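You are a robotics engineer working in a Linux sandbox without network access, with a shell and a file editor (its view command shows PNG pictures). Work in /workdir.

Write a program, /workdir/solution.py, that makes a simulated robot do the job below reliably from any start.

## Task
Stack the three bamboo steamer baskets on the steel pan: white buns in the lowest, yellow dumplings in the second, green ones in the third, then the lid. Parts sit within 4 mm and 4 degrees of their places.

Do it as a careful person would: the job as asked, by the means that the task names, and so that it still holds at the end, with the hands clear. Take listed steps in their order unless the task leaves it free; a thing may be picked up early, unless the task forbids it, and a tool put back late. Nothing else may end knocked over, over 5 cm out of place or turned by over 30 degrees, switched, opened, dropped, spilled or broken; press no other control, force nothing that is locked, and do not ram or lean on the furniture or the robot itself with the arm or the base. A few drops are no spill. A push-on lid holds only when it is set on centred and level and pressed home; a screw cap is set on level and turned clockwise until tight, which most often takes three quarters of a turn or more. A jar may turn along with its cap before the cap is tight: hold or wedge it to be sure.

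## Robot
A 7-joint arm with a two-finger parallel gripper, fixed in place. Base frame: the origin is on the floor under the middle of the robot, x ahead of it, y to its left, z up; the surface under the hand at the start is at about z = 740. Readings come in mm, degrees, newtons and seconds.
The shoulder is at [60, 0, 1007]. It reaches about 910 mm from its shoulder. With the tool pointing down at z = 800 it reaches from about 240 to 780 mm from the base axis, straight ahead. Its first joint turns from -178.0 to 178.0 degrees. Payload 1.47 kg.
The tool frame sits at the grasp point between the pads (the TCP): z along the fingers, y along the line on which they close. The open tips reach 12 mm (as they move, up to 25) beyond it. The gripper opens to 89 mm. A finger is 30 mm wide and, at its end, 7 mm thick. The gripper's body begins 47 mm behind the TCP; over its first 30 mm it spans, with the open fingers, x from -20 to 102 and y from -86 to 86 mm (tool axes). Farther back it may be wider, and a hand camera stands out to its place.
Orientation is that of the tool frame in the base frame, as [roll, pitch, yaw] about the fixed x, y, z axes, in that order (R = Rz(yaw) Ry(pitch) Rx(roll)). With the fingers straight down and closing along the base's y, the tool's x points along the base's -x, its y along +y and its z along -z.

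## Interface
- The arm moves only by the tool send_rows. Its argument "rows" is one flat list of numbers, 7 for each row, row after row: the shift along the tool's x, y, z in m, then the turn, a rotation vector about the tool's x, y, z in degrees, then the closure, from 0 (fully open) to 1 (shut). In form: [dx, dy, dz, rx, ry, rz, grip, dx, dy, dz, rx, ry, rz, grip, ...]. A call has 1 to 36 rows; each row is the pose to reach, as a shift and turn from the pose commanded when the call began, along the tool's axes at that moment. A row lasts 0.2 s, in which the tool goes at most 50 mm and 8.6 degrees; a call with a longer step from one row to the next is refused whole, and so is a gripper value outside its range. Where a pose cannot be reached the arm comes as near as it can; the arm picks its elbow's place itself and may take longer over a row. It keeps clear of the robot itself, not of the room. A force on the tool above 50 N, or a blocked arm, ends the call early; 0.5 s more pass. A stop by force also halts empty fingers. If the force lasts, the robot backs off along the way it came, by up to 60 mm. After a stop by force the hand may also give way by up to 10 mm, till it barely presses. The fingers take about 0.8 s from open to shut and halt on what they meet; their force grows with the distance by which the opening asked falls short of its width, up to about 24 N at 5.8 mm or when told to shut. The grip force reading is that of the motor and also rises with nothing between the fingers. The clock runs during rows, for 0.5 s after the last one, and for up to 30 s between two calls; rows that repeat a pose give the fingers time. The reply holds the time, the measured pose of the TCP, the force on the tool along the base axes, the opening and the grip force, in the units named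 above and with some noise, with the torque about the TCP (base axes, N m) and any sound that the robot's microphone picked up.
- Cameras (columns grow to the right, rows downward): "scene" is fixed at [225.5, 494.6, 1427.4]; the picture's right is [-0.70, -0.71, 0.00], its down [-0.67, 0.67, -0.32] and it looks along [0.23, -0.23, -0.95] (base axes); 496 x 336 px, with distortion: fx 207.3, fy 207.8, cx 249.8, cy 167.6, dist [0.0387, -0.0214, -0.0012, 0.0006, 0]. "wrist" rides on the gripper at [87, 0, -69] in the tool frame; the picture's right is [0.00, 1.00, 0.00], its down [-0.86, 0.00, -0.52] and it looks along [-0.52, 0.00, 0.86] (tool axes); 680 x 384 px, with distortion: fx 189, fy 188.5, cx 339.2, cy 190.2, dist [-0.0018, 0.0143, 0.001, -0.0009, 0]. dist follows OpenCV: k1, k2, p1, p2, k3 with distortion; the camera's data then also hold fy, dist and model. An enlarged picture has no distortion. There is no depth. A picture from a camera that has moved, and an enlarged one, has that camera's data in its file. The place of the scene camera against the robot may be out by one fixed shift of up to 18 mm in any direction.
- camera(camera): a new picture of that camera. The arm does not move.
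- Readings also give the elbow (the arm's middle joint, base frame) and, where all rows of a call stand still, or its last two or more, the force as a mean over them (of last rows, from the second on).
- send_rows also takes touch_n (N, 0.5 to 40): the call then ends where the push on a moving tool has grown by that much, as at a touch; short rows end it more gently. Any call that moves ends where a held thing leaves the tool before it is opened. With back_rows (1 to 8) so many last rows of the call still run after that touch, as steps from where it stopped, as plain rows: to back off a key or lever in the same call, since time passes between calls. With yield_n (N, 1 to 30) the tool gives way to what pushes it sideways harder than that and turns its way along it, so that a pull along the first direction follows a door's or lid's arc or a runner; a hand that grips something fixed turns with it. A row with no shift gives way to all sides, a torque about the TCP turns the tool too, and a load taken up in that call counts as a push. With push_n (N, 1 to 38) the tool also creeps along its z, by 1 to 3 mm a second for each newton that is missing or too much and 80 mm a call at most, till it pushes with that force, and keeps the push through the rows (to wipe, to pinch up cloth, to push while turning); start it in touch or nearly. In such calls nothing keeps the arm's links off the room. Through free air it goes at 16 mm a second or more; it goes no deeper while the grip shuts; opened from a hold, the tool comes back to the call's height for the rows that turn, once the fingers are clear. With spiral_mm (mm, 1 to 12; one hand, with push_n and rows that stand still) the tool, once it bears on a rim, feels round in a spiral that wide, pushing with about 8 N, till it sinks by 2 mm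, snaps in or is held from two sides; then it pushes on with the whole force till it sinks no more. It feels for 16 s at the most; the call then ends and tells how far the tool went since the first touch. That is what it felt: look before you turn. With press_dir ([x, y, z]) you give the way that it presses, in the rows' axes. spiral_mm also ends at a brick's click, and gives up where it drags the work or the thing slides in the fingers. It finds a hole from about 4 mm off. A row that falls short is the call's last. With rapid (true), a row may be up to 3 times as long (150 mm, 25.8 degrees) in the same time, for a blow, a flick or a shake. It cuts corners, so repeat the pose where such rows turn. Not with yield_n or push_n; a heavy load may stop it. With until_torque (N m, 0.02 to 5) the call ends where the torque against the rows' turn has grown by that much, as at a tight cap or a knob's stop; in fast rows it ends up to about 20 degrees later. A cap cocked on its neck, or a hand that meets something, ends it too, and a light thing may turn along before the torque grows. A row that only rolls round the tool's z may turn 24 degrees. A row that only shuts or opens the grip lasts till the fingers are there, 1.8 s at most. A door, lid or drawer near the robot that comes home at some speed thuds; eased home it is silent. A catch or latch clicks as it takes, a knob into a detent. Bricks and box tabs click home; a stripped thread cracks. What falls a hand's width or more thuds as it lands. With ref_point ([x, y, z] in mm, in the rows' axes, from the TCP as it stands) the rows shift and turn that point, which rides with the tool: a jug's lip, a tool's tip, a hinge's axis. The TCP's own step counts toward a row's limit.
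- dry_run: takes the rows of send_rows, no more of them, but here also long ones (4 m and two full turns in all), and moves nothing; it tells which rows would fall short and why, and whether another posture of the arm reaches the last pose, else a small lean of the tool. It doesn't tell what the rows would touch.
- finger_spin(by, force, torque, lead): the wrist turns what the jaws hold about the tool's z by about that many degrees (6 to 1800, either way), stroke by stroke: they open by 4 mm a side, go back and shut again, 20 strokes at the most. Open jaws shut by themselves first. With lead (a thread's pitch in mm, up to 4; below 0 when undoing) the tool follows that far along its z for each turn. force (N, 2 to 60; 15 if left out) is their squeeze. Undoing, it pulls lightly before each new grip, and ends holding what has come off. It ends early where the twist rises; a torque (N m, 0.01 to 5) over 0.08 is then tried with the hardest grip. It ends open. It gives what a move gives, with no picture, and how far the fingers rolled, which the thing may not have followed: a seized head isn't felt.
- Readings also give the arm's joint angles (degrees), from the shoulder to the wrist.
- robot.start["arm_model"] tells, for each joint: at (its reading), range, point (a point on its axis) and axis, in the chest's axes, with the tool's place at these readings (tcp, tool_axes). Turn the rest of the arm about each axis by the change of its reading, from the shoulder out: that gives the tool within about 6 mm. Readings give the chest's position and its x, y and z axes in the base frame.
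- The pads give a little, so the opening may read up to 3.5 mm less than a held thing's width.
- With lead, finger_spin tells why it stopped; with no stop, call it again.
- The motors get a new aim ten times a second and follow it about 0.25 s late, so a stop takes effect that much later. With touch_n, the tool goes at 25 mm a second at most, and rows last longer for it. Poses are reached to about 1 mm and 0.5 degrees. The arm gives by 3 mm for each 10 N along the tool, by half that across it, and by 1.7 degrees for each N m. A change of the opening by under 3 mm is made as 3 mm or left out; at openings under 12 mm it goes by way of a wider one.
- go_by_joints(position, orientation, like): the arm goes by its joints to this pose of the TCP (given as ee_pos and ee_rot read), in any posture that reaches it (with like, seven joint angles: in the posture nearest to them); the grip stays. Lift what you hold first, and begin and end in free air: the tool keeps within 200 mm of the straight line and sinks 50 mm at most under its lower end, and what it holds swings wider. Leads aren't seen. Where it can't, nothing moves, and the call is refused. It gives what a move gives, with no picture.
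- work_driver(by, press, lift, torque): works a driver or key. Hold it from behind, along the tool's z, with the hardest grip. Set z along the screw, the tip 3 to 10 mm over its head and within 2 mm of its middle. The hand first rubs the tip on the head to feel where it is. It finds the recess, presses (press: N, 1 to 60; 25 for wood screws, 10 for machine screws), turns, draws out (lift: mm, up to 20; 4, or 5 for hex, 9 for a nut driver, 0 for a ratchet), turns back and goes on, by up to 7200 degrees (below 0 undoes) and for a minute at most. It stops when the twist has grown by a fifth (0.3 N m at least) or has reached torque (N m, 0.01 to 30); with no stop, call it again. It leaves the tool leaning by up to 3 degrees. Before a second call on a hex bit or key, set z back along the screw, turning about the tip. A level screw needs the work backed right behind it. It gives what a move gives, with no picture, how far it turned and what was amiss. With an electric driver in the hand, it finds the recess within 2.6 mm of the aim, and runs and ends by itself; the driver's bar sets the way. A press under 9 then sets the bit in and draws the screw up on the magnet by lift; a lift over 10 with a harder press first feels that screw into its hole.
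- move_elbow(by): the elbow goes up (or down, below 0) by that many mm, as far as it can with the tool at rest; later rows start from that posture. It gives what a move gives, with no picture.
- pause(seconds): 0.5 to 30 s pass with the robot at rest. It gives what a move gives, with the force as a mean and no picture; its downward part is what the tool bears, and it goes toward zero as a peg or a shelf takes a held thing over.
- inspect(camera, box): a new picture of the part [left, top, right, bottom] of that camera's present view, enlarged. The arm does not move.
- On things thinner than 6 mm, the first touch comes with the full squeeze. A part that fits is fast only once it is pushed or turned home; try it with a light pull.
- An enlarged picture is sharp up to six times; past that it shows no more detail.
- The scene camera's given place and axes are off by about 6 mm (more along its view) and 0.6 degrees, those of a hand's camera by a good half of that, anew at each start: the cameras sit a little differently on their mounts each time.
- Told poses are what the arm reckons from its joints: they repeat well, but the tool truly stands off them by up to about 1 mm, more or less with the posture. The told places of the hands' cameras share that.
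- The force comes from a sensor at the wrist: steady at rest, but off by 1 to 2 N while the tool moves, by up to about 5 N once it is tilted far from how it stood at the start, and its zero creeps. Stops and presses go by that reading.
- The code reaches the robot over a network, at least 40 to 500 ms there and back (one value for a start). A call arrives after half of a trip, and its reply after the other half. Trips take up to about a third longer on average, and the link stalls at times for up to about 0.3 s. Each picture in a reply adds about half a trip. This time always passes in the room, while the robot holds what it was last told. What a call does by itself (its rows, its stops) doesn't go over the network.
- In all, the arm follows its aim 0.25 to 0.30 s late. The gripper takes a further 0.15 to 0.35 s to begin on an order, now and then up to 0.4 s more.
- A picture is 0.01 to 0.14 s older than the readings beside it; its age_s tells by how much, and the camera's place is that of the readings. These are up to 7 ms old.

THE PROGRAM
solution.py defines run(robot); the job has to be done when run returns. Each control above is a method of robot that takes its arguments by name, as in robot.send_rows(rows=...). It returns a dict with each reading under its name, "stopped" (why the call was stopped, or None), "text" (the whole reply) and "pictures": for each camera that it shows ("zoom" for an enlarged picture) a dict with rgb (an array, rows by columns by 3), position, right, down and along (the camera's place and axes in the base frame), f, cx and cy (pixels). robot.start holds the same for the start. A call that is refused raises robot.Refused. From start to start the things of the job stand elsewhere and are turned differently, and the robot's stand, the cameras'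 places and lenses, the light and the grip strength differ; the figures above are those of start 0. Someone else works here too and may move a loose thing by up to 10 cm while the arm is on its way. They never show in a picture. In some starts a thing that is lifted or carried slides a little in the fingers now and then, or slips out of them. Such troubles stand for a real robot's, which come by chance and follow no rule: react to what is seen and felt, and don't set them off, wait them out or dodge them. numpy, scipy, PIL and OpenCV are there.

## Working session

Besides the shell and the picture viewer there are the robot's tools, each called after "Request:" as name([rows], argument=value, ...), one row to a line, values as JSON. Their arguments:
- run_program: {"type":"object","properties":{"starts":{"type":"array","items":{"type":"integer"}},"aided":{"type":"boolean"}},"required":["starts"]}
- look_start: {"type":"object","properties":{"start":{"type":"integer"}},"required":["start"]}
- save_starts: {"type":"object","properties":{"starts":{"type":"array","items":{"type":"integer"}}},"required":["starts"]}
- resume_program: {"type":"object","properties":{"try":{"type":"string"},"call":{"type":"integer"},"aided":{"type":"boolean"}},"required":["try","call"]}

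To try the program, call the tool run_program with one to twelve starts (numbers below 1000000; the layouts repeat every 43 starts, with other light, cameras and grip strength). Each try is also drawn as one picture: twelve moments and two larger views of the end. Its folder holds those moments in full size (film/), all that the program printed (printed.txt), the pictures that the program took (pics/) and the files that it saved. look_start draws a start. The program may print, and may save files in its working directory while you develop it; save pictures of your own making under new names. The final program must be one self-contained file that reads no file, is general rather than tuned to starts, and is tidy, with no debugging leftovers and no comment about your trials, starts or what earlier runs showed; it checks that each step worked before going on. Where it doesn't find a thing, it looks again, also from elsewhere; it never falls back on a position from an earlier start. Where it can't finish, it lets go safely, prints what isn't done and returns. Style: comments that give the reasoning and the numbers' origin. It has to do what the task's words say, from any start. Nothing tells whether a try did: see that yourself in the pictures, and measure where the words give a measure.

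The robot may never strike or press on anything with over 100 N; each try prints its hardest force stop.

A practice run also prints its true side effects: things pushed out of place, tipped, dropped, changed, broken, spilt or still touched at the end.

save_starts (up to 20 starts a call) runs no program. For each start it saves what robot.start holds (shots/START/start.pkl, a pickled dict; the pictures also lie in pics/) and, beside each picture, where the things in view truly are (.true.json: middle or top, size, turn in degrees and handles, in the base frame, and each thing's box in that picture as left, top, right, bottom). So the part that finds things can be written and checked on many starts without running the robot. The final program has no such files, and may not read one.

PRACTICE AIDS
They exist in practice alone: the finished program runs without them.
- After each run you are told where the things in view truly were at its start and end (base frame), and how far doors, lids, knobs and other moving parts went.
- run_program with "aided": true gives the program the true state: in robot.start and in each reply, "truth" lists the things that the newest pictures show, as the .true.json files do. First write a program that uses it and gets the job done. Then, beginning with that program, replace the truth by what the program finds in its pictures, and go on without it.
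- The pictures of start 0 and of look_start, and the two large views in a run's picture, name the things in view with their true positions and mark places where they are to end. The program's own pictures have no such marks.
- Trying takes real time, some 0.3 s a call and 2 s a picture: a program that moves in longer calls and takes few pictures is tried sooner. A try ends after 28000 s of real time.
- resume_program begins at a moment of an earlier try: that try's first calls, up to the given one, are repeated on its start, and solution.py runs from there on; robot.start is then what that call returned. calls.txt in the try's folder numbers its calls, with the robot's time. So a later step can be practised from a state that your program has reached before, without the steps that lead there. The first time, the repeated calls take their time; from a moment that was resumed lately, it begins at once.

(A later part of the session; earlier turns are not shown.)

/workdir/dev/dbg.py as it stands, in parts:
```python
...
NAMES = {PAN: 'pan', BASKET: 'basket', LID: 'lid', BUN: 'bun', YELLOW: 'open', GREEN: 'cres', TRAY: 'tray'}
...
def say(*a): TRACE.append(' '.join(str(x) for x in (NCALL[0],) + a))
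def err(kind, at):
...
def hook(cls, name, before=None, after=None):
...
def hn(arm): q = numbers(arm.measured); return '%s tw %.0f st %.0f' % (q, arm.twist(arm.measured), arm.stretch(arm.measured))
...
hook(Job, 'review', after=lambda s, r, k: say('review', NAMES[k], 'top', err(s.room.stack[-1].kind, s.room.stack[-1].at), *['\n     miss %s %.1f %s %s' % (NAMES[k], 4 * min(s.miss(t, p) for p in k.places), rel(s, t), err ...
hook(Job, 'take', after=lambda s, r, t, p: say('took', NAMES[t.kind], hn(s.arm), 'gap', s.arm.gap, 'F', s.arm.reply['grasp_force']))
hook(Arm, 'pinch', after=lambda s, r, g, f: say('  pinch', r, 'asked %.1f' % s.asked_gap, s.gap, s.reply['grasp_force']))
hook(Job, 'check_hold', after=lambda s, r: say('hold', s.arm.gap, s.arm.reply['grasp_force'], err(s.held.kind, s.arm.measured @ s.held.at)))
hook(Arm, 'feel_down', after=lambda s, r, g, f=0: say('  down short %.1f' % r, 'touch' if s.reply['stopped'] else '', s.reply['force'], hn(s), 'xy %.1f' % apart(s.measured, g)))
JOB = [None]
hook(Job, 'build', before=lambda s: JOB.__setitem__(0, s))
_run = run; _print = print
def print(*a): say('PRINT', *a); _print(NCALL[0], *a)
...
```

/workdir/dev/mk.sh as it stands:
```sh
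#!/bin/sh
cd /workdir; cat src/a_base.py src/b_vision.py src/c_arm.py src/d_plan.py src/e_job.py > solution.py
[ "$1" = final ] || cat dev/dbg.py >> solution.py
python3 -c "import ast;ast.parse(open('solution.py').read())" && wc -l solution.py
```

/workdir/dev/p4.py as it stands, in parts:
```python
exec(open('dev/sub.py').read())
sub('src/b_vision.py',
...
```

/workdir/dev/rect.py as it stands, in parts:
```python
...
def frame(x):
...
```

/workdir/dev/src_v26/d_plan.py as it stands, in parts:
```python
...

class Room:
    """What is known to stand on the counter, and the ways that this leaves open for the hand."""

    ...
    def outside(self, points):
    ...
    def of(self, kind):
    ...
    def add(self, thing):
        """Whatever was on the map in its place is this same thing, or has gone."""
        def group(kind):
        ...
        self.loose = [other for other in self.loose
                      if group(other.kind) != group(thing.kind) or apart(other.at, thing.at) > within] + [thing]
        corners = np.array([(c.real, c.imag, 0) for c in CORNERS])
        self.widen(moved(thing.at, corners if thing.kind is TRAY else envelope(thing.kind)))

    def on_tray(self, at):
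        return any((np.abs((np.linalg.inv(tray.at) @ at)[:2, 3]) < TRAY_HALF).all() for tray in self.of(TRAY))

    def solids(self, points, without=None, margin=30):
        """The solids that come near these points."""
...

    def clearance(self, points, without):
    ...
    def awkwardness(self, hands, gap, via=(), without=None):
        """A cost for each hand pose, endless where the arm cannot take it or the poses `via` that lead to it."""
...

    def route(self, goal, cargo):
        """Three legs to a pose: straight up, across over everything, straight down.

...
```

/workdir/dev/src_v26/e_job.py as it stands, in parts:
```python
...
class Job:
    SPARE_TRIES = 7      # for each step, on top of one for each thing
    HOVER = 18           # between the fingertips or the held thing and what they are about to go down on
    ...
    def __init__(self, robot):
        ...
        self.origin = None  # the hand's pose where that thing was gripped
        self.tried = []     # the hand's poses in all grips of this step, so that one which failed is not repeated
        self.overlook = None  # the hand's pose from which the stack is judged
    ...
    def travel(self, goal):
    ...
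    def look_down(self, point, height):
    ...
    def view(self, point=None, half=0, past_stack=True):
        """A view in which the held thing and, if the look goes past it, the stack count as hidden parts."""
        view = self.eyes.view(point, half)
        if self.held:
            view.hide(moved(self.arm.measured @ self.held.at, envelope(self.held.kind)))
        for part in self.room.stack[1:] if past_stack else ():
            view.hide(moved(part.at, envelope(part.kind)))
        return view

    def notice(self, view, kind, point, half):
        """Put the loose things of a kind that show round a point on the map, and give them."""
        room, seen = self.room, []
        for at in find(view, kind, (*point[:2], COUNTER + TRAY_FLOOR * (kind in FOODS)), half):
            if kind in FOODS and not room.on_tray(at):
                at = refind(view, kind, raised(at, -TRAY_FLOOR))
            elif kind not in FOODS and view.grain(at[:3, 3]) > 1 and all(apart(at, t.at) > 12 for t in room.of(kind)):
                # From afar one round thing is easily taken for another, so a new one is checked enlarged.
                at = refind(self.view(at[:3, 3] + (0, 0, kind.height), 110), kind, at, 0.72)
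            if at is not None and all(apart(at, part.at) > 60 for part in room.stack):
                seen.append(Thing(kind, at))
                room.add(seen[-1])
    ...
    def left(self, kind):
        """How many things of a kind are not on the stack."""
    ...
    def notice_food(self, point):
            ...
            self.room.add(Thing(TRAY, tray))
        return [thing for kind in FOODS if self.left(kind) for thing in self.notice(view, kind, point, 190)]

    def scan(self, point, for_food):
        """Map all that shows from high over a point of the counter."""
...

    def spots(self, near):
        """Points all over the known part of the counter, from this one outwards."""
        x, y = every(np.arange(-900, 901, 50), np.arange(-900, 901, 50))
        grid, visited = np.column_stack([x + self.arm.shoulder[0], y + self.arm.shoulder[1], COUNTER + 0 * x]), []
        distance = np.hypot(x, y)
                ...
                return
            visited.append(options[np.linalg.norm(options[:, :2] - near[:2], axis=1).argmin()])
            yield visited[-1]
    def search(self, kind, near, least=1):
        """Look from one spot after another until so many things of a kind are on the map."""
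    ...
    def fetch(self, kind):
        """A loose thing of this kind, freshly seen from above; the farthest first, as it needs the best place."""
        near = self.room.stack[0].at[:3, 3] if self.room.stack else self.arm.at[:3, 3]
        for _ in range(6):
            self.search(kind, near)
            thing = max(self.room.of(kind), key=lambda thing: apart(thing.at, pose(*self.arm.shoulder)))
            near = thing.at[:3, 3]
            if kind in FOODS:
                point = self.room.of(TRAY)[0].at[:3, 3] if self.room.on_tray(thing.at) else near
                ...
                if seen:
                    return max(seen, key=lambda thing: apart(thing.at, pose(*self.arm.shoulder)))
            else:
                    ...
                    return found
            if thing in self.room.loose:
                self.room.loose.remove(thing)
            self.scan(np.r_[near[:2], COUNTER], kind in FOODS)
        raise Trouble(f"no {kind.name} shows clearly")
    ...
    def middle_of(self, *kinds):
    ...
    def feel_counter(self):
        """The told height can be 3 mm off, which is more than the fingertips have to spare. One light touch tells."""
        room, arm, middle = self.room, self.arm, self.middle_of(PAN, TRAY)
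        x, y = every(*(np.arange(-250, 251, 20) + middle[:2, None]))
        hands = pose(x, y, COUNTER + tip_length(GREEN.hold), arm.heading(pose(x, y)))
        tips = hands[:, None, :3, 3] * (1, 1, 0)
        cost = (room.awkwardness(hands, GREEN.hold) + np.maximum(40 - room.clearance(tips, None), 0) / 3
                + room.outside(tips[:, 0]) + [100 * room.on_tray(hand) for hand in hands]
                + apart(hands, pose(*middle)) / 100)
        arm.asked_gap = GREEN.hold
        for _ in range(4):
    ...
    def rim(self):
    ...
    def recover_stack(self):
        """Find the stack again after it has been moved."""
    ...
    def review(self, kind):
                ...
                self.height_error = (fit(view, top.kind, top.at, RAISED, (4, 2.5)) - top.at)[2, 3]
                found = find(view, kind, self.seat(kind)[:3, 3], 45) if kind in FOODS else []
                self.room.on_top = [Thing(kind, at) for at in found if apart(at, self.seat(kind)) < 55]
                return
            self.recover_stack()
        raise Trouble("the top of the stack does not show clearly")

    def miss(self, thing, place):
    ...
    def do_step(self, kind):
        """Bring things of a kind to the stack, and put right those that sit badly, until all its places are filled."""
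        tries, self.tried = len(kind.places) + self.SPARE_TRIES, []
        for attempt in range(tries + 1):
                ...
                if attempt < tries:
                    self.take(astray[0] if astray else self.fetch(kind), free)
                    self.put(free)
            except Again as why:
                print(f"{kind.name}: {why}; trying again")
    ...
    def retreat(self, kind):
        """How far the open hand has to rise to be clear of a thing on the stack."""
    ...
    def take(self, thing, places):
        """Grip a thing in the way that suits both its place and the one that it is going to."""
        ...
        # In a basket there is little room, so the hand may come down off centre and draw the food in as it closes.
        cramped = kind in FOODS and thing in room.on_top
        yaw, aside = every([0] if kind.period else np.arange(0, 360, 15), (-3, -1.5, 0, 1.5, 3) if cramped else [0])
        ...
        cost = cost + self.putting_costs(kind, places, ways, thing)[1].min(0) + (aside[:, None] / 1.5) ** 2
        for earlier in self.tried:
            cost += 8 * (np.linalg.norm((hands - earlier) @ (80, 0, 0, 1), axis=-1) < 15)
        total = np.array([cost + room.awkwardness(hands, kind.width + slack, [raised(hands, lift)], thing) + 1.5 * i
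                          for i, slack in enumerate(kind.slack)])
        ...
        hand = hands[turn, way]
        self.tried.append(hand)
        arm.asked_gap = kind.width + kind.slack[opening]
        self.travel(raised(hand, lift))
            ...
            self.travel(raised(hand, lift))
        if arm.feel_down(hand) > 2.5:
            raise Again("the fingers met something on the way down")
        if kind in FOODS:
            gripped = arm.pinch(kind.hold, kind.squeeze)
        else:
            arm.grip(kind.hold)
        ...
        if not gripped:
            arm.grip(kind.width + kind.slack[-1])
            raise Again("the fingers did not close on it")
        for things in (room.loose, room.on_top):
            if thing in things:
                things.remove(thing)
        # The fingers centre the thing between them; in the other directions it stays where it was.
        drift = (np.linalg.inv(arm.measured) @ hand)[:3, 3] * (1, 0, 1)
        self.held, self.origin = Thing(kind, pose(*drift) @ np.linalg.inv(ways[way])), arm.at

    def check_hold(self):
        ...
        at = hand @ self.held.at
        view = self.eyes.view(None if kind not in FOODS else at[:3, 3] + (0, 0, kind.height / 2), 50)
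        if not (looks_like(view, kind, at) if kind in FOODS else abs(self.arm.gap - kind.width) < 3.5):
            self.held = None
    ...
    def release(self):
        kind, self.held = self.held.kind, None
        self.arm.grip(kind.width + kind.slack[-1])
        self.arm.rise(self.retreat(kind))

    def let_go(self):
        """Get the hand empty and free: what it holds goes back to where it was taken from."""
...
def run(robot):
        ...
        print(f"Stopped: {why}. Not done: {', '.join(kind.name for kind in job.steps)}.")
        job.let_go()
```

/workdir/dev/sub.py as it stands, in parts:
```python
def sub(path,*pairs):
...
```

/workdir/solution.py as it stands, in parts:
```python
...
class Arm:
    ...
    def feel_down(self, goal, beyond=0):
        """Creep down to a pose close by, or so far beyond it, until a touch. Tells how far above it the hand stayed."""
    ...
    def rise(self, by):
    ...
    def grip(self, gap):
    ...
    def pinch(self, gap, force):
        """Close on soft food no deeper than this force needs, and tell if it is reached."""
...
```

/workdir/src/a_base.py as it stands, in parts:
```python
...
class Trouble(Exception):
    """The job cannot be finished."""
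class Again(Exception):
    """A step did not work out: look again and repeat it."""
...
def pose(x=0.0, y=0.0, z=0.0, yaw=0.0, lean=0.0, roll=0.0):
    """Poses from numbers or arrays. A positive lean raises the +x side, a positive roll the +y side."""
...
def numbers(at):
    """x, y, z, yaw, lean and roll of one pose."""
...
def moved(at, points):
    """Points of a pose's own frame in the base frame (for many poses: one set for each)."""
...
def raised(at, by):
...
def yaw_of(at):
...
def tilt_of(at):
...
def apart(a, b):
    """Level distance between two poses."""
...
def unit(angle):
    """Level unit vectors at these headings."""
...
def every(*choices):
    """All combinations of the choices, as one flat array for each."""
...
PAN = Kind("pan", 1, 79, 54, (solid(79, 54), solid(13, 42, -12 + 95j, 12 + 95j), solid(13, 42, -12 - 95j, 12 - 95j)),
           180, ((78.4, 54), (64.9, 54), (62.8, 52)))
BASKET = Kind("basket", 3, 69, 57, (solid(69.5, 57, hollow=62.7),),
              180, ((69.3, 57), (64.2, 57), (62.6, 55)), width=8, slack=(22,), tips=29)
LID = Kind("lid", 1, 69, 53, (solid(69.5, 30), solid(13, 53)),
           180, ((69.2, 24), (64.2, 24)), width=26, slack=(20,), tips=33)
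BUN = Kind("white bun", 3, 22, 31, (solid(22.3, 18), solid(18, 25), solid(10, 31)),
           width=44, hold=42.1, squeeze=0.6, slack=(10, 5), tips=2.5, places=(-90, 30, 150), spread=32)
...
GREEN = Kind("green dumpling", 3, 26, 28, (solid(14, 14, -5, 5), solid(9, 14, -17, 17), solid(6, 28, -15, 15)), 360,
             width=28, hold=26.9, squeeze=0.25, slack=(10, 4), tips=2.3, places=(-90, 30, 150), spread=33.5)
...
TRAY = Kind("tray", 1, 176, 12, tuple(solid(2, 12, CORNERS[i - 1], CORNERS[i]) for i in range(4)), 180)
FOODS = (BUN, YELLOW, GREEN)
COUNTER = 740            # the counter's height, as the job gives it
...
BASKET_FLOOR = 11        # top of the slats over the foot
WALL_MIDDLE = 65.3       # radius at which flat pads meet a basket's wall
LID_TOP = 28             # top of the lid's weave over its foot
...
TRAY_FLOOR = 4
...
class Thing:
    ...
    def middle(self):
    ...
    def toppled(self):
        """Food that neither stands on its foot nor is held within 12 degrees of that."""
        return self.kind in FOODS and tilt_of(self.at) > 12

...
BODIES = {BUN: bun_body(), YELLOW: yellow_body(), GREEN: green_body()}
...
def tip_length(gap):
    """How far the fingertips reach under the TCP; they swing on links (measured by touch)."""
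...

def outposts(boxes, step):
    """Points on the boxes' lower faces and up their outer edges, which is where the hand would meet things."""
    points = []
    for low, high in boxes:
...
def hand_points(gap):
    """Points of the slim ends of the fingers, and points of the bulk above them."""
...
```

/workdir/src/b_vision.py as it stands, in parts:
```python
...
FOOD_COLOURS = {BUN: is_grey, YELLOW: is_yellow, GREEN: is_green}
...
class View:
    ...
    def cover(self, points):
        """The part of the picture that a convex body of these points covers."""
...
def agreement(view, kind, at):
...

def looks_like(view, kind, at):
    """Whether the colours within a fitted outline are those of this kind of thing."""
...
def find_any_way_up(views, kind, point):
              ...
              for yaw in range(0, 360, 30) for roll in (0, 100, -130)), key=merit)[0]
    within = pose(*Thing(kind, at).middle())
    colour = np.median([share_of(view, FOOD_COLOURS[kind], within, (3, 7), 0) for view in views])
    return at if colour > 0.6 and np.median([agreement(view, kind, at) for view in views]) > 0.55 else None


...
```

```bash
cd /workdir; cat > /tmp/ed.py <<'E'
exec(open('dev/sub.py').read())
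sub('src/a_base.py',
('''        """Food that neither stands on its foot nor is held within 12 degrees of that."""
        return self.kind in FOODS and tilt_of(self.at) > 12''','''        return self.kind in FOODS and tilt_of(self.at) > 15'''),
('''

def outposts(''','''# Points of a box round the arm's last joints, which come low when the hand leans far.
WRIST_POINTS = np.column_stack(every((-100, 0, 100), (-100, 0, 100), (190, 300)))


def outposts('''))
sub('src/b_vision.py',
('''def looks_like(view, kind, at):''','''def has_colour(view, thing):
    """Whether the middle of a piece of food, whichever way up, has its kind's colour."""
    return share_of(view, FOOD_COLOURS[thing.kind], pose(*thing.middle()), (3, 6, 9), 0) > 0.7


def looks_like(view, kind, at):'''),
('''    within = pose(*Thing(kind, at).middle())
    colour = np.median([share_of(view, FOOD_COLOURS[kind], within, (3, 7), 0) for view in views])
    return at if colour > 0.6 and np.median([agreement(view, kind, at) for view in views]) > 0.55 else None
''','''    good = [has_colour(view, Thing(kind, at)) and agreement(view, kind, at) > 0.55 for view in views]
    return at if np.mean(good) >= 0.5 else None
'''))
sub('src/d_plan.py',
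('''class Room:
''','''LEANS = np.arange(-30, 51, 10)    # beyond these the camera or the gripper's body would reach lower than the fingers


def lying_grips(thing):
    """Ways to hold toppled food. For each direction of closing: the hand's poses, the food's width and the costs."""
    kind, at = thing.kind, thing.at
    body = moved(at, np.vstack([BODIES[kind], (0, 0, kind.height)]))
    oversize = np.ptp(BODIES[kind][:, 1]) - kind.width    # the outline in pictures is larger than what the pads feel
    heading = yaw_of(at) if kind is GREEN else np.degrees(np.arctan2(at[1, 2], at[0, 2]))
    lean, shift, depth = every(LEANS, (-6, 0, 6), (5, 8, 12))
    for yaw in heading + np.arange(0, 360, 15 if kind is BUN else 90):
        across = body @ unit(yaw + 90)
        one, other = (body[np.abs(across - end) < 1].mean(0) for end in (across.min(), across.max()))
        width = np.ptp(across) - oversize
        hands = pose(*(one + other) / 2, yaw, lean) @ pose(shift, 0, tip_length(width) - depth)
        # Where the pads do not meet it opposite each other, it twists out of them.
        skew = np.degrees(np.arccos(min((other - one) @ unit(yaw + 90) / np.linalg.norm(other - one), 1)))
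        best = righting(pose(lean=LEANS)[:, None] @ np.linalg.inv(hands) @ at).min(0)
        yield hands, width, best + (skew / 8) ** 2 + (shift / 5) ** 2 + ((12 - depth) / 4) ** 2


def righting(at):
    """A cost for letting food go in these poses.

    Within 40 degrees it falls onto its foot. Otherwise it had best come to lie on its side, for a second go.
    """
    tilt = tilt_of(at)
    return np.minimum((tilt / 11) ** 2, 16 + ((tilt - 100) / 20) ** 2)


class Room:
'''),
('''if group(other.kind) != group(thing.kind) or apart(other.at, thing.at) > within] + [thing]''',
 '''if group(other.kind) != group(thing.kind)
                      or np.linalg.norm(other.middle() - thing.middle()) > within] + [thing]'''),
('''    def on_tray(self, at):''','''    def forget(self, thing):
        self.loose, self.on_top = ([other for other in things if other is not thing]
                                   for things in (self.loose, self.on_top))

    def on_tray(self, at):'''),
('''    def solids(self, points, without=None, margin=30):''','''    def holder(self, at):
        """The basket or lid in or on which food at this place lies, if any."""
        return next((thing for thing in self.stack[::-1] + self.loose
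                     if thing.kind in (BASKET, LID) and apart(thing.at, at) < WALL_MIDDLE), None)

    def floor(self, at):
        """The height at which food at this place rests."""
        holder = self.holder(at)
        if holder:
            return holder.at[2, 3] + (BASKET_FLOOR if holder.kind is BASKET else LID_TOP)
        return COUNTER + TRAY_FLOOR * self.on_tray(at)

    def open_spots(self, near):
        """Level poses on the counter or tray round a point, and a cost that rises within 40 mm of anything."""
        spots = pose(*every(*(np.arange(-250, 251, 20) + near[:2, None])))
        feet = spots[:, None, :3, 3]
        cost = (np.maximum(40 - self.clearance(feet, None), 0) / 3 + self.outside(feet[:, 0])
                + 100 * np.array([self.holder(spot) is not None for spot in spots]) + apart(spots, pose(*near)) / 100)
        return pose(z=[self.floor(spot) for spot in spots], yaw=0) @ spots @ pose(yaw=self.arm.heading(spots)), cost

    def solids(self, points, without=None, margin=30):'''),
('''    def route(self, goal, cargo):''','''    def leaning_costs(self, hands, gap, floor):
        """`awkwardness` for hands that lean so far that they could touch the floor, or the wrist the stack."""
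        slim, bulk = (moved(hands, points)[..., 2].min(1) - floor for points in hand_points(gap))
        barred = (slim < 1.5) | (bulk < 10) | (self.clearance(moved(hands, WRIST_POINTS), None) < 10)
        return np.where(barred, np.inf, self.awkwardness(hands, gap, [raised(hands, 60)]))

    def route(self, goal, cargo):'''))
sub('src/d_plan.py',('pose(z=[self.floor(spot) for spot in spots], yaw=0) @ spots @ pose(yaw=self.arm.heading(spots))','spots @ pose(z=[self.floor(spot) for spot in spots], yaw=self.arm.heading(spots))'))
sub('src/e_job.py',
('SPARE_TRIES = 7 ','SPARE_TRIES = 10'),
('''        self.tried = [] ''','''        self.width = 0      # its width between the pads
        self.dismissed = []  # points at which a patch turned out not to be food
        self.tried = [] '''),
('''            if kind in FOODS and not room.on_tray(at):
                at = refind(view, kind, raised(at, -TRAY_FLOOR))
''','''            if any(apart(at, part.at) < 60 for part in room.stack):
                continue
            if kind in FOODS and not room.on_tray(at):
                at = refind(view, kind, raised(at, room.floor(at) - at[2, 3]))
'''),
('''            if at is not None and all(apart(at, part.at) > 60 for part in room.stack):
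''','''            if at is not None:
'''),
('''        return [thing for kind in FOODS if self.left(kind) for thing in self.notice(view, kind, point, 190)]
''','''        room, kind = self.room, self.steps[0]
        seen = [thing for food in FOODS if self.left(food) for thing in self.notice(view, food, point, 190)]
        # A piece that is needed now and is missing may have fallen over.
        for spot in patches(view, kind, (*point[:2], COUNTER), 190) if kind in FOODS else ():
            known = [thing.middle() for thing in room.loose if thing.kind in FOODS] + self.dismissed
            if (len(room.of(kind)) < self.left(kind) and all(np.linalg.norm((spot - other)[:2]) > 18 for other in known)
                    and room.outside(spot) < 40 and apart(pose(*spot), room.stack[0].at) > PAN.radius):
                thing = self.examine(kind, spot)
                if thing:
                    room.add(thing)
                    seen.append(thing)
                else:
                    self.dismissed.append(spot)
        return seen

    def examine(self, kind, point):
        """Look from four sides at what may be a piece of food in any attitude. Gives the piece, or None."""
        holder, floor = self.room.holder(pose(*point)), self.room.floor(pose(*point))
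        point, views = np.r_[point[:2], floor + kind.height / 2], []
        for side in self.arm.heading(pose(*point)) + np.arange(45, 360, 90):
            self.look_down(point + 65 * unit(side), 165)
            views.append(self.view(point, 55, past_stack=holder not in self.room.stack))
            if holder and holder.kind is BASKET:
                radius, height = BASKET.rings[-1]
                views[-1].clear *= views[-1].cover(moved(holder.at, radius * unit(np.arange(0, 360, 10)) + (0, 0, height)))
        at = find_any_way_up(views, kind, point)
        if at is None:
            return None
        thing = Thing(kind, at)
        if not thing.toppled():
            thing.at = pose(*thing.middle()[:2], floor if at[2, 3] < floor + 5 else at[2, 3], yaw_of(at))
        return thing
'''),
('''    def spots(self, near):
        """Points all over the known part of the counter, from this one outwards."""
''','''    def spots(self, near):
        """Points all over the known part of the counter, from this one outwards; first along the way to the stack."""
        stack = self.room.stack[0].at[:3, 3] if self.room.stack else near
'''),
('''options[np.linalg.norm(options[:, :2] - near[:2], axis=1).argmin()])''',
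 '''options[(np.linalg.norm(options[:, :2] - near[:2], axis=1)
                                    + 0.8 * np.linalg.norm(options[:, :2] - stack[:2], axis=1)).argmin()])'''),
('''        """A loose thing of this kind, freshly seen from above; the farthest first, as it needs the best place."""
        near = self.room.stack[0].at[:3, 3] if self.room.stack else self.arm.at[:3, 3]
        for _ in range(6):
            self.search(kind, near)
            thing = max(self.room.of(kind), key=lambda thing: apart(thing.at, pose(*self.arm.shoulder)))
            near = thing.at[:3, 3]
''','''        """A loose thing of this kind, freshly seen. A toppled one goes first, then the farthest: it has least choice."""
        def urgency(thing):
            return thing.toppled(), apart(thing.at, pose(*self.arm.shoulder))
        near = self.middle_of(TRAY) if kind in FOODS else self.middle_of(BASKET, LID)
        for _ in range(6):
            self.search(kind, near)
            thing = max(self.room.of(kind), key=urgency)
            if thing.toppled():
                return thing
            near = thing.at[:3, 3]
'''),
('return max(seen, key=lambda thing: apart(thing.at, pose(*self.arm.shoulder)))','return max(seen, key=urgency)'),
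('''            if thing in self.room.loose:
                self.room.loose.remove(thing)
            self.scan(''','''            self.room.forget(thing)
            self.scan('''),
('''        room, arm, middle = self.room, self.arm, self.middle_of(PAN, TRAY)
        x, y = every(*(np.arange(-250, 251, 20) + middle[:2, None]))
        hands = pose(x, y, COUNTER + tip_length(GREEN.hold), arm.heading(pose(x, y)))
        tips = hands[:, None, :3, 3] * (1, 1, 0)
        cost = (room.awkwardness(hands, GREEN.hold) + np.maximum(40 - room.clearance(tips, None), 0) / 3
                + room.outside(tips[:, 0]) + [100 * room.on_tray(hand) for hand in hands]
                + apart(hands, pose(*middle)) / 100)
''','''        room, arm = self.room, self.arm
        spots, cost = room.open_spots(self.middle_of(PAN, TRAY))
        hands = raised(spots, tip_length(GREEN.hold))
        cost += room.awkwardness(hands, GREEN.hold) + 100 * (spots[:, 2, 3] > COUNTER)
'''),
('''                found = find(view, kind, self.seat(kind)[:3, 3], 45) if kind in FOODS else []
                self.room.on_top = [Thing(kind, at) for at in found if apart(at, self.seat(kind)) < 55]
                return
            self.recover_stack()
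        raise Trouble("the top of the stack does not show clearly")
''','''                self.room.on_top = self.contents(view, kind) if kind in FOODS else []
                return
            self.recover_stack()
        raise Trouble("the top of the stack does not show clearly")

    def contents(self, view, kind):
        """The food in the top basket, upright or not."""
        seat = self.seat(kind)
        things = [Thing(kind, at) for at in find(view, kind, seat[:3, 3], 45) if apart(at, seat) < 55]
        for spot in patches(view, kind, seat[:3, 3], 45):
            if apart(pose(*spot), seat) < 55 and all(np.linalg.norm((spot - t.middle())[:2]) > 18 for t in things):
                things += filter(None, [self.examine(kind, spot)])
        return things
'''),
('''        tries, self.tried = len(kind.places) + self.SPARE_TRIES, []''','''        tries, self.tried, self.dismissed = len(kind.places) + self.SPARE_TRIES, [], []'''),
('''                    self.take(astray[0] if astray else self.fetch(kind), free)
                    self.put(free)
''','''                    thing = max(astray, key=Thing.toppled) if astray else self.fetch(kind)
                    if thing.toppled():
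                        self.stand_up(thing)
                    else:
                        self.take(thing, free)
                        self.put(free)
'''),
('cramped = kind in FOODS and thing in room.on_top','cramped = kind in FOODS and room.holder(thing.at) is not None'),
('''        for earlier in self.tried:
            cost += 8 * (np.linalg.norm((hands - earlier) @ (80, 0, 0, 1), axis=-1) < 15)
''','''        cost += self.repeats(hands)
'''),
('''        self.tried.append(hand)
        arm.asked_gap = kind.width + kind.slack[opening]''','''        arm.asked_gap = kind.width + kind.slack[opening]'''),
('''        if arm.feel_down(hand) > 2.5:
            raise Again("the fingers met something on the way down")
        if kind in FOODS:
            gripped = arm.pinch(kind.hold, kind.squeeze)
''','''        self.close_on(thing, hand, ways[way], kind.width)

    def repeats(self, hands):
        """A cost for grips like those already made in this step."""
        return sum(8 * (np.linalg.norm((hands - earlier) @ (80, 0, 0, 1), axis=-1) < 15) for earlier in self.tried)

    def close_on(self, thing, hand, way, width):
        """Go down to the pose `hand` and grip a thing that is this wide there. `way` is that pose in the thing's frame."""
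        kind, arm = thing.kind, self.arm
        self.tried.append(hand)
        if arm.feel_down(hand) > 2.5:
            raise Again("the fingers met something on the way down")
        if kind in FOODS:
            gripped = arm.pinch(kind.hold + width - kind.width, kind.squeeze)
'''),
('''            arm.grip(kind.width + kind.slack[-1])
            raise Again("the fingers did not close on it")
        for things in (room.loose, room.on_top):
            if thing in things:
                things.remove(thing)
''','''            arm.grip(width + kind.slack[-1])
            raise Again("the fingers did not close on it")
        self.room.forget(thing)
'''),
('''        self.held, self.origin = Thing(kind, pose(*drift) @ np.linalg.inv(ways[way])), arm.at
''','''        self.held, self.origin, self.width = Thing(kind, pose(*drift) @ np.linalg.inv(way)), arm.at, width

    def stand_up(self, thing):
        """Grip toppled food, turn it back as far as the hand can, and let it go on a free spot."""
        kind, room, arm = thing.kind, self.room, self.arm
        print(f"A {kind.name} has fallen over; standing it up")
        room.forget(thing)
        floor, options = room.floor(pose(*thing.middle())), []
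        for hands, width, cost in lying_grips(thing):
            for i, slack in enumerate(kind.slack):
                total = cost + room.leaning_costs(hands, width + slack, floor) + self.repeats(hands) + 1.5 * i
                options.append((total.min(), hands[total.argmin()], width, slack))
        total, hand, width, slack = min(options, key=lambda option: option[0])
        if not total < 150:
            raise Trouble(f"there is no way to grip the fallen {kind.name}")
        arm.asked_gap = width + slack
        self.travel(raised(hand, 60))
        self.close_on(thing, hand, np.linalg.inv(thing.at) @ hand, width)

        spots, cost = room.open_spots(self.middle_of(TRAY))
        cost += 5 * (spots[:, 2, 3] == COUNTER) + np.abs(apart(spots, pose(*arm.shoulder)) - 520) / 60
        which, twist, lean = every(np.argsort(cost)[:8], np.arange(-60, 61, 30), LEANS)
        hands, floors = spots[which] @ pose(yaw=twist, lean=lean) @ pose(*-self.held.middle()), spots[which, 2, 3]
        lowest = np.vstack([moved(self.held.at, BODIES[kind]), hand_points(width)[0]])
        hands = raised(hands, floors + 2 - moved(hands, lowest)[..., 2].min(1))
        cost = cost[which] + righting(hands @ self.held.at) + room.leaning_costs(hands, width + kind.slack[-1], floors)
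        if not cost.min() < 150:
            raise Again("there is no free spot for it")
        self.travel(raised(hands[cost.argmin()], 60))
        arm.feel_down(hands[cost.argmin()])
        self.release()
        self.scan(np.r_[spots[which[cost.argmin()], :2, 3], COUNTER], True)
'''),
('''        view = self.eyes.view(None if kind not in FOODS else at[:3, 3] + (0, 0, kind.height / 2), 50)
        if not (looks_like(view, kind, at) if kind in FOODS else''','''        view = self.eyes.view(Thing(kind, at).middle() if kind in FOODS else None, 50)
        if not (has_colour(view, Thing(kind, at)) if kind in FOODS else'''),
('''        self.arm.grip(kind.width + kind.slack[-1])
        self.arm.rise(self.retreat(kind))''','''        self.arm.grip(self.width + kind.slack[-1])
        self.arm.rise(self.retreat(kind))'''),
('''        if self.held:
            thing = Thing(self.held.kind, self.arm.measured @ self.held.at)
            if thing.at[2, 3] < COUNTER + 10:
                self.room.add(thing)
            self.release()
        else:
            self.arm.rise(50)
''','''        with suppress(Again):
            if self.held:
                thing = Thing(self.held.kind, self.arm.measured @ self.held.at)
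                if thing.at[2, 3] < COUNTER + 10 and not thing.toppled():
                    self.room.add(thing)
                self.release()
            else:
                self.arm.rise(50)
'''),
('''        job.let_go()''','''        with suppress(robot.Refused):
            job.let_go()'''),
)
sub('dev/dbg.py',("JOB = [None]\n","""hook(Job, 'examine', after=lambda s, t, k, p: say('examine', p, t and (t.middle(), err(k, t.at))))
hook(Job, 'close_on', after=lambda s, r, t, h, w, wd: say('took', NAMES[t.kind], hn(s.arm), 'gap', s.arm.gap, 'F', s.arm.reply['grasp_force'], 'width %.1f' % wd))
hook(Job, 'release', before=lambda s: say('  release tilt %.0f' % tilt_of(s.arm.measured @ s.held.at), err(s.held.kind, s.arm.measured @ s.held.at)) if s.held.toppled() and tilt_of(s.held.at) > 32 else None)
JOB = [None]
"""),("hook(Job, 'take', after=lambda s, r, t, p: say('took', NAMES[t.kind], hn(s.arm), 'gap', s.arm.gap, 'F', s.arm.reply['grasp_force']))\n",""))
E
python3 /tmp/ed.py; sh dev/mk.sh
cat > dev/e25.py <<'E'

# experiment: the first put of each kind of food drops it tilted over a chosen place
_put = Job.put; DROPPED = []
def put(s, places):
    kind = s.held.kind
    if kind not in FOODS or DROPPED.count(kind) >= 1 or len(s.room.on_top) != WHEN(s, kind): return _put(s, places)
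    DROPPED.append(kind); arm = s.arm
    rng = np.random.default_rng(int(abs(s.robot.start['ee_pos'][0]) * 10) + FOODS.index(kind))
    where = rng.integers(3)
    if where == 2: spot = s.rim() + 15 * unit(rng.uniform(0, 360)); up = 35
    elif where == 0: spot = s.origin[:3, 3] * (1, 1, 0) + (0, 0, 744); up = 75
    else:
        spots, cost = s.room.open_spots(s.room.stack[0].at[:3, 3] / 2 + s.middle_of(TRAY) / 2); cost += 100 * (spots[:, 2, 3] > COUNTER)
        spot = spots[cost.argmin(), :3, 3]; up = 75
    lean, roll = (rng.uniform(45, 65), 0) if kind is not GREEN else (rng.uniform(0, 20), rng.choice([-1, 1]) * rng.uniform(42, 50))
    lean += numbers(s.origin)[4] * (kind is not GREEN)
    h = pose(yaw=arm.heading(pose(*spot)) + rng.uniform(-60, 60), lean=min(lean, 70), roll=roll); h[:3, 3] = spot + (0, 0, up + 10 * (kind is GREEN)) - h[:3, :3] @ s.held.at[:3, 3]
    say('DROP', kind.name, ('tray', 'counter', 'basket')[where], spot)
    s.travel(h); s.held = None; arm.grip(70); arm.rise(30)
    raise Again('dropped on purpose')
def WHEN(s, kind): return (int(abs(s.robot.start['ee_pos'][1]) * 10) + FOODS.index(kind)) % 3
Job.put = put
E
cat dev/e25.py >> solution.py
```

```text
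1662 solution.py
```

Request:
run_program(starts=[19,23,31,32], aided=true)

```text
start 19: the program ran to its end; ended at 809 s after 502 calls; force stops 0; side effects: none; picture: runs/053_start19/film.png
truly, at the start (base frame, mm): steel steamer pan middle [454.0, 419.0, 767.0], turned -7.0 degrees; bamboo basket middle [442.0, 164.0, 768.0], turned -39.0 degrees; pork bun middle [227.0, 675.0, 759.0], turned -39.0 degrees; pork bun middle [336.0, 616.0, 759.0], turned -27.0 degrees; pork bun middle [261.0, 608.0, 759.0], turned -15.0 degrees; bamboo basket middle [582.0, 282.0, 768.0], turned -25.0 degrees; open dumpling middle [189.0, 605.0, 760.0], turned -39.0 degrees; open dumpling middle [298.0, 546.0, 760.0], turned -27.0 degrees; open dumpling middle [156.0, 549.0, 760.0], turned -15.0 degrees; open dumpling middle [225.0, 543.0, 760.0], turned -3.0 degrees; bamboo basket middle [606.0, 40.0, 768.0], turned 29.0 degrees; crescent dumpling middle [255.0, 482.0, 758.0], turned -39.0 degrees; crescent dumpling middle [139.0, 479.0, 758.0], turned -27.0 degrees; crescent dumpling middle [212.0, 435.0, 758.0], turned -15.0 degrees; woven steamer lid middle [308.0, 310.0, 766.0], turned 138.0 degrees; blue dim sum tray middle [231.0, 553.0, 746.0], turned -29.0 degrees
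truly, at the end (base frame, mm): steel steamer pan middle [460.0, 420.0, 767.0], turned -7.0 degrees; bamboo basket middle [442.0, 164.0, 768.0], turned -39.0 degrees; pork bun middle [442.0, 452.0, 812.0], turned -41.0 degrees; pork bun middle [458.0, 389.0, 812.0], turned -129.0 degrees; pork bun middle [412.0, 420.0, 818.0], turned -87.0 degrees; bamboo basket middle [460.0, 422.0, 814.0], turned -7.0 degrees; open dumpling middle [189.0, 605.0, 760.0], turned -39.0 degrees; open dumpling middle [298.0, 546.0, 760.0], turned -27.0 degrees; open dumpling middle [156.0, 549.0, 760.0], turned -15.0 degrees; open dumpling middle [225.0, 543.0, 760.0], turned -3.0 degrees; bamboo basket middle [606.0, 40.0, 768.0], turned 29.0 degrees; crescent dumpling middle [255.0, 482.0, 758.0], turned -39.0 degrees; crescent dumpling middle [139.0, 479.0, 758.0], turned -27.0 degrees; crescent dumpling middle [212.0, 435.0, 758.0], turned -15.0 degrees; woven steamer lid middle [308.0, 310.0, 766.0], turned 138.0 degrees; dim sum leaflet middle [618.0, 616.0, 873.0], turned -45.0 degrees
135 white bun: dropped on purpose; trying again
154 A white bun has fallen over; standing it up
217 A white bun has fallen over; standing it up
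368 white bun: the fingers did not close on it; trying again
379 A white bun has fallen over; standing it up
383 white bun: the fingers met something on the way down; trying again
394 A white bun has fallen over; standing it up
398 white bun: the fingers met something on the way down; trying again
409 A white bun has fallen over; standing it up
413 white bun: the fingers met something on the way down; trying again
424 A white bun has fallen over; standing it up
428 white bun: the fingers met something on the way down; trying again
439 A white bun has fallen over; standing it up
443 white bun: the fingers met something on the way down; trying again
454 A white bun has fallen over; standing it up
458 white bun: the fingers met something on the way down; trying again
469 A white bun has fallen over; standing it up
474 white bun: the fingers met something on the way down; trying again
486 A white bun has fallen over; standing it up
490 white bun: the fingers met something on the way down; trying again
501 Stopped: the white bun does not get into its place. Not done: white bun, basket, yellow dumpling, basket, green dumpling, lid.
calls 502 pics 101 real 464 cpu 39

start 23: the program ran to its end; ended at 400 s after 211 calls; force stops 0; side effects: none; picture: runs/053_start23/film.png
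truly, at the start (base frame, mm): steel steamer pan middle [454.0, 348.0, 767.0], turned -7.0 degrees; bamboo basket middle [457.0, 84.0, 768.0], turned -47.0 degrees; pork bun middle [234.0, 548.0, 759.0], turned -47.0 degrees; pork bun middle [334.0, 474.0, 759.0], turned -35.0 degrees; pork bun middle [258.0, 476.0, 759.0], turned -23.0 degrees; bamboo basket middle [592.0, 217.0, 768.0], turned -20.0 degrees; open dumpling middle [186.0, 484.0, 760.0], turned -47.0 degrees; open dumpling middle [286.0, 410.0, 760.0], turned -35.0 degrees; open dumpling middle [146.0, 433.0, 760.0], turned -23.0 degrees; open dumpling middle [214.0, 417.0, 760.0], turned -11.0 degrees; bamboo basket middle [631.0, -28.0, 768.0], turned 17.0 degrees; crescent dumpling middle [235.0, 353.0, 758.0], turned -47.0 degrees; crescent dumpling middle [120.0, 366.0, 758.0], turned -35.0 degrees; crescent dumpling middle [186.0, 312.0, 758.0], turned -23.0 degrees; woven steamer lid middle [337.0, 206.0, 766.0], turned 133.0 degrees; blue dim sum tray middle [221.0, 427.0, 746.0], turned -37.0 degrees
truly, at the end (base frame, mm): steel steamer pan middle [454.0, 348.0, 767.0], turned -7.0 degrees; bamboo basket middle [457.0, 84.0, 768.0], turned -47.0 degrees; pork bun middle [428.0, 368.0, 812.0], turned -9.0 degrees; pork bun middle [450.0, 315.0, 812.0], turned -122.0 degrees; pork bun middle [270.0, 477.0, 761.0], turned -168.0 degrees; bamboo basket middle [454.0, 347.0, 814.0], turned -7.0 degrees; open dumpling middle [186.0, 484.0, 760.0], turned -47.0 degrees; open dumpling middle [286.0, 410.0, 760.0], turned -35.0 degrees; open dumpling middle [146.0, 433.0, 760.0], turned -23.0 degrees; open dumpling middle [214.0, 417.0, 760.0], turned -11.0 degrees; bamboo basket middle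 [631.0, -28.0, 768.0], turned 17.0 degrees; crescent dumpling middle [235.0, 353.0, 758.0], turned -47.0 degrees; crescent dumpling middle [120.0, 366.0, 758.0], turned -35.0 degrees; crescent dumpling middle [186.0, 312.0, 758.0], turned -23.0 degrees; woven steamer lid middle [337.0, 206.0, 766.0], turned 133.0 degrees; dim sum leaflet middle [618.0, 527.0, 873.0], turned -47.0 degrees
101 white bun: it is no longer where it was; trying again
149 white bun: dropped on purpose; trying again
160 A white bun has fallen over; standing it up
179 white bun: the hand did not get there; trying again
183 white bun: the hand did not get there; trying again
187 white bun: the hand did not get there; trying again
191 white bun: the hand did not get there; trying again
195 white bun: the hand did not get there; trying again
199 white bun: the hand did not get there; trying again
203 white bun: the hand did not get there; trying again
207 white bun: the hand did not get there; trying again
210 Stopped: the white bun does not get into its place. Not done: white bun, basket, yellow dumpling, basket, green dumpling, lid.
calls 211 pics 59 real 182 cpu 20

start 31: the program ran to its end; ended at 761 s after 402 calls; force stops 0; side effects: none; picture: runs/053_start31/film.png
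truly, at the start (base frame, mm): steel steamer pan middle [419.0, 383.0, 767.0], turned -7.0 degrees; bamboo basket middle [427.0, 108.0, 768.0], turned -53.0 degrees; pork bun middle [166.0, 652.0, 759.0], turned -34.0 degrees; pork bun middle [279.0, 602.0, 759.0], turned -22.0 degrees; pork bun middle [205.0, 587.0, 759.0], turned -10.0 degrees; bamboo basket middle [549.0, 249.0, 768.0], turned -26.0 degrees; open dumpling middle [133.0, 579.0, 760.0], turned -34.0 degrees; open dumpling middle [247.0, 528.0, 760.0], turned -22.0 degrees; open dumpling middle [105.0, 520.0, 760.0], turned -10.0 degrees; open dumpling middle [175.0, 520.0, 760.0], turned 2.0 degrees; bamboo basket middle [645.0, 95.0, 768.0], turned -45.0 degrees; crescent dumpling middle [209.0, 462.0, 758.0], turned -34.0 degrees; crescent dumpling middle [95.0, 449.0, 758.0], turned -22.0 degrees; crescent dumpling middle [171.0, 411.0, 758.0], turned -10.0 degrees; woven steamer lid middle [271.0, 276.0, 766.0], turned 136.0 degrees; red gift box right front ear middle [-117.0, 614.0, 741.0], turned to -0.0 degrees (shut 90.0, open 0.0)
truly, at the end (base frame, mm): steel steamer pan middle [419.0, 383.0, 767.0], turned -7.0 degrees; bamboo basket middle [427.0, 108.0, 768.0], turned -53.0 degrees; pork bun middle [415.0, 351.0, 812.0], turned 109.0 degrees; pork bun middle [394.0, 403.0, 812.0], turned 95.0 degrees; pork bun middle [181.0, 578.0, 760.0], turned -138.0 degrees; bamboo basket middle [549.0, 249.0, 768.0], turned -26.0 degrees; open dumpling middle [133.0, 579.0, 760.0], turned -34.0 degrees; open dumpling middle [247.0, 528.0, 760.0], turned -22.0 degrees; open dumpling middle [105.0, 520.0, 760.0], turned -10.0 degrees; open dumpling middle [175.0, 520.0, 760.0], turned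 2.0 degrees; bamboo basket middle [419.0, 384.0, 814.0], turned -7.0 degrees; crescent dumpling middle [209.0, 462.0, 758.0], turned -34.0 degrees; crescent dumpling middle [95.0, 449.0, 758.0], turned -22.0 degrees; crescent dumpling middle [171.0, 411.0, 758.0], turned -10.0 degrees; woven steamer lid middle [271.0, 276.0, 766.0], turned 136.0 degrees; dim sum leaflet middle [566.0, 573.0, 873.0], turned -44.0 degrees
truly, parts that move: red gift box right front ear turns from 90 (shut) to 0 (open) degrees: -0 at the start, -0 to -0 on the way, -0 at the end; red gift box right inner wall turns from 90 (shut) to 0 (open) degrees: 0 at the start, 0 to 0 on the way, 0 at the end
109 white bun: it is no longer where it was; trying again
140 white bun: stopped in row 18: the held thing left the tool; the commanded pose is now the measured one; trying again
151 white bun: it is no longer where it was; trying again
173 white bun: the hand did not get there; trying again
188 A white bun has fallen over; standing it up
213 A white bun has fallen over; standing it up
238 A white bun has fallen over; standing it up
263 A white bun has fallen over; standing it up
317 A white bun has fallen over; standing it up
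343 A white bun has fallen over; standing it up
376 A white bun has fallen over; standing it up
401 Stopped: the white bun does not get into its place. Not done: white bun, basket, yellow dumpling, basket, green dumpling, lid.
calls 402 pics 116 real 352 cpu 49

start 32: the program ran to its end; ended at 1459 s after 779 calls; force stops 1, the hardest at 70 N; side effects: none; picture: runs/053_start32/film.png
truly, at the start (base frame, mm): steel steamer pan middle [348.0, 454.0, 767.0], turned -7.0 degrees; bamboo basket middle [352.0, 185.0, 768.0], turned -47.0 degrees; pork bun middle [139.0, 674.0, 759.0], turned -54.0 degrees; pork bun middle [228.0, 588.0, 759.0], turned -42.0 degrees; pork bun middle [154.0, 600.0, 759.0], turned -30.0 degrees; bamboo basket middle [486.0, 323.0, 768.0], turned -20.0 degrees; open dumpling middle [84.0, 617.0, 760.0], turned -54.0 degrees; open dumpling middle [172.0, 531.0, 760.0], turned -42.0 degrees; open dumpling middle [37.0, 572.0, 760.0], turned -30.0 degrees; open dumpling middle [102.0, 547.0, 760.0], turned -18.0 degrees; bamboo basket middle [590.0, 155.0, 768.0], turned 136.0 degrees; crescent dumpling middle [114.0, 481.0, 758.0], turned -54.0 degrees; crescent dumpling middle [2.0, 509.0, 758.0], turned -42.0 degrees; crescent dumpling middle [60.0, 447.0, 758.0], turned -30.0 degrees; woven steamer lid middle [215.0, 305.0, 766.0], turned 134.0 degrees; blue dim sum tray middle [110.0, 556.0, 746.0], turned -44.0 degrees
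truly, at the end (base frame, mm): steel steamer pan middle [348.0, 454.0, 767.0], turned -7.0 degrees; bamboo basket middle [347.0, 455.0, 912.0], turned -7.0 degrees; pork bun middle [346.0, 423.0, 812.0], turned -94.0 degrees; pork bun middle [380.0, 468.0, 812.0], turned -45.0 degrees; bamboo basket middle [349.0, 454.0, 863.0], turned -6.0 degrees; open dumpling middle [318.0, 447.0, 862.0], turned 13.0 degrees; open dumpling middle [379.0, 463.0, 862.0], turned 108.0 degrees; open dumpling middle [357.0, 424.0, 862.0], turned 140.0 degrees; open dumpling middle [340.0, 486.0, 862.0], turned 167.0 degrees; bamboo basket middle [350.0, 456.0, 814.0], turned 173.0 degrees; crescent dumpling middle [102.0, 529.0, 753.0], turned -6.0 degrees; crescent dumpling middle [345.0, 422.0, 909.0], turned -7.0 degrees; crescent dumpling middle [62.0, 446.0, 758.0], turned -30.0 degrees; woven steamer lid middle [215.0, 305.0, 766.0], turned 134.0 degrees; dim sum leaflet middle [528.0, 630.0, 873.0], turned -42.0 degrees; blue dim sum tray middle [111.0, 555.0, 746.0], turned -44.0 degrees
163 white bun: dropped on purpose; trying again
224 yellow dumpling: stopped in row 30: the force on the tool passed its limit at 70 N (the readings are from after the stop); the commanded pose is now the measured one; trying again
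225 Putting it back: it is not in the fingers
238 A yellow dumpling has fallen over; standing it up
264 A yellow dumpling has fallen over; standing it up
281 yellow dumpling: the hand did not get there; trying again
299 A yellow dumpling has fallen over; standing it up
485 green dumpling: dropped on purpose; trying again
498 A green dumpling has fallen over; standing it up
523 A green dumpling has fallen over; standing it up
548 A green dumpling has fallen over; standing it up
573 A green dumpling has fallen over; standing it up
598 A green dumpling has fallen over; standing it up
623 A green dumpling has fallen over; standing it up
648 A green dumpling has fallen over; standing it up
673 A green dumpling has fallen over; standing it up
698 A green dumpling has fallen over; standing it up
725 A green dumpling has fallen over; standing it up
750 A green dumpling has fallen over; standing it up
778 Stopped: the green dumpling does not get into its place. Not done: green dumpling, lid.
calls 779 pics 198 real 642 cpu 65
```

```bash
cd /workdir; awk '$1>=130 && $1<=400' runs/053_start19/trace.txt | grep -v '^ *miss' | cut -c1-190 | grep -v scan | head -70; echo; awk '$1>=145 && $1<=185' runs/053_start23/trace.txt | cut -c1-420 | grep -v scan
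```

```text
132   pinch True asked 42.1 42.0 1.0
132 took bun [259.5 610.2 772.1 120.3  -5.1   0. ] tw 48 st 581 gap 42.0 F 1.0 width 44.0
132 DROP white bun basket [436.8 420.4 843. ]
134 NEW pork bun [408.0, 412.0, 821.0] yaw -43.0 tilt 59
135 PRINT white bun: dropped on purpose; trying again
146 examine [408.7 414.9 812.5] (array([407. , 411.9, 820. ]), 'err [-1.  -0.1 -1. ] yaw 0.0 tilt 65.4/59')
154 examine [430.7 440.9 812.5] (array([425.9, 439.3, 812.5]), 'err [-1.1 -0.7  0.5] yaw 0.0 tilt 0.0/0')
154 review bun top err [-0.3  0.1  0.5] yaw -0.4 tilt 0.0/0 
154 PRINT A white bun has fallen over; standing it up
156   down short 0.2  [0.9, -0.6, 0.7] [409.1 410.4 834.4  88.4  39.9  -0.1] tw 39 st 357 xy 0.4
177 NEW pork bun [411.0, 415.0, 821.0] yaw -52.0 tilt 56
191   pinch True asked 40.9 42.5 2.6
191 took bun [408.5 410.1 834.5  88.5  39.9   0. ] tw 39 st 357 gap 42.5 F 2.6 width 43.1
193   down short -0.2  [0.4, -0.6, -0.3] [275.7 613.3 777.4 129.9 -19.9  -0.2] tw 59 st 622 xy 0.7
193   release tilt 27 err [-150.6  155.9  -43.3] yaw 0.0 tilt 27.3/0
207 examine [479.8 494.2 755.5] None
217 examine [414.9 414.4 812.5] (array([408.4, 412.2, 815.9]), 'err [-1.6  0.2 -2.1] yaw 0.0 tilt 88.4/87')
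217 review bun top err [-0.1 -0.4  0.5] yaw 2.6 tilt 0.0/0 
217 PRINT A white bun has fallen over; standing it up
220   down short 2.3 touch [-0.4, -0.3, -0.6] [411.7 419.4 836.9 -87.2  40.1  -0.1] tw -137 st 612 xy 0.8
221 NEW steel steamer pan [458.0, 419.0, 767.0] yaw -7.0 tilt 0
283 NEW pork bun [414.0, 414.0, 819.0] yaw -59.0 tilt 86
338 NEW pork bun [411.0, 417.0, 819.0] yaw -65.0 tilt 86
367   pinch False asked 47.8 48.0 0.1
368 PRINT white bun: the fingers did not close on it; trying again
379 examine [419.6 419.4 812.5] (array([413.7, 419.4, 816.1]), 'err [-0.3  0.4 -1.9] yaw 0.0 tilt 95.6/89')
379 review bun top err [-0.4 -0.5  0.5] yaw -0.4 tilt 0.0/0 
379 PRINT A white bun has fallen over; standing it up
381 NEW pork bun [414.0, 420.0, 818.0] yaw -87.0 tilt 89
383   down short 43.3 touch [1.0, -0.3, 0.8] [414.9 411.  870.8  79.5  40.1   0.1] tw 30 st 348 xy 0.3
383 PRINT white bun: the fingers met something on the way down; trying again
394 examine [418.9 420.5 812.5] (array([413.8, 419.3, 816.1]), 'err [-0.2 -0.7 -1.9] yaw 0.0 tilt 96.1/89')
394 review bun top err [-0.1 -0.4  0.5] yaw -0.4 tilt 0.0/0 
394 PRINT A white bun has fallen over; standing it up
398   down short 24.4 touch [2.6, -1.1, 0.7] [408.6 418.4 857.7   4.2  50.1   0.1] tw -46 st 363 xy 0.7
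398 PRINT white bun: the fingers met something on the way down; trying again

145   pinch True asked 40.6 40.7 0.8
145 took bun [238.  532.9 771.8 -59.8  -5.   -0.5] tw -131 st 474 gap 40.7 F 0.8 width 44.0
145 DROP white bun basket [445.6 359.6 843. ]
148 NEW pork bun [493.0, 359.0, 813.0] yaw 59.0 tilt 149
149 PRINT white bun: dropped on purpose; trying again
160 examine [490.3 361.8 812.5] (array([493. , 358.4, 813.1]), 'err [ 0.  -0.6  0.1] yaw 0.0 tilt 140.5/149')
160 review bun top err [-0.2 -0.1  0.5] yaw 0.5 tilt 0.0/0 
160 PRINT A white bun has fallen over; standing it up
162   down short 0.1  [-0.1, 0.7, -0.5] [478.5 354.7 829.2  24.8  29.9  -0.3] tw -15 st 364 xy 0.7
168   pinch True asked 40.2 40.3 1.4
168 took bun [478.5 354.8 829.4  24.8  29.9  -0.3] tw -15 st 364 gap 40.3 F 1.4 width 42.1
170   down short 0.6  [-0.2, 0.5, 0.4] [267.  477.3 788.4 126.3 -19.8  -0.1] tw 60 st 493 xy 0.3
170   release tilt 120 err [ 0.4 -0.1  0.6] yaw 0.0 tilt 119.8/121
171 NEW pork bun [270.0, 477.0, 761.0] yaw -168.0 tilt 125
178 review bun top err [ 0.2 -0.2  0.5] yaw 0.5 tilt 0.0/0 
179 TEXT time_s: 337.5 | ee_pos: [142.5, 234.4, 979.2] | ee_rot: [179.7, -14.0, 76.3] | force: [0.0, 0.7, -0.1] | wrist_torque: [-0.1, 0.01, -0.04] | finger_gap: 88.9 | grasp_force: 0.0 | joint angles: [175.5, 45.7, -140.0, 143.2, -139.3, -69.2, 118.9] | elbow: [-117.9, 48.0, 1241.0] | out of reach, approached as far as the arm can: row 10 (row 10: the arm would meet the robot's body; short by 32.0 mm and 4.0 degrees
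179 PRINT white bun: the hand did not get there; trying again
182 review bun top err [ 0.3 -0.2  0.5] yaw 0.5 tilt 0.0/0 
183 TEXT time_s: 345.4 | ee_pos: [141.5, 233.6, 978.4] | ee_rot: [180.0, -14.1, 76.5] | force: [-0.4, 0.9, -0.2] | wrist_torque: [-0.12, -0.04, -0.05] | finger_gap: 88.9 | grasp_force: 0.1 | joint angles: [175.1, 45.9, -140.0, 143.6, -138.9, -69.5, 117.9] | elbow: [-119.0, 49.1, 1240.1] | out of reach, approached as far as the arm can: row 10 (row 10: the arm would meet the robot's body; short by 31.0 mm and 4.0 degr
183 PRINT white bun: the hand did not get there; trying again
```

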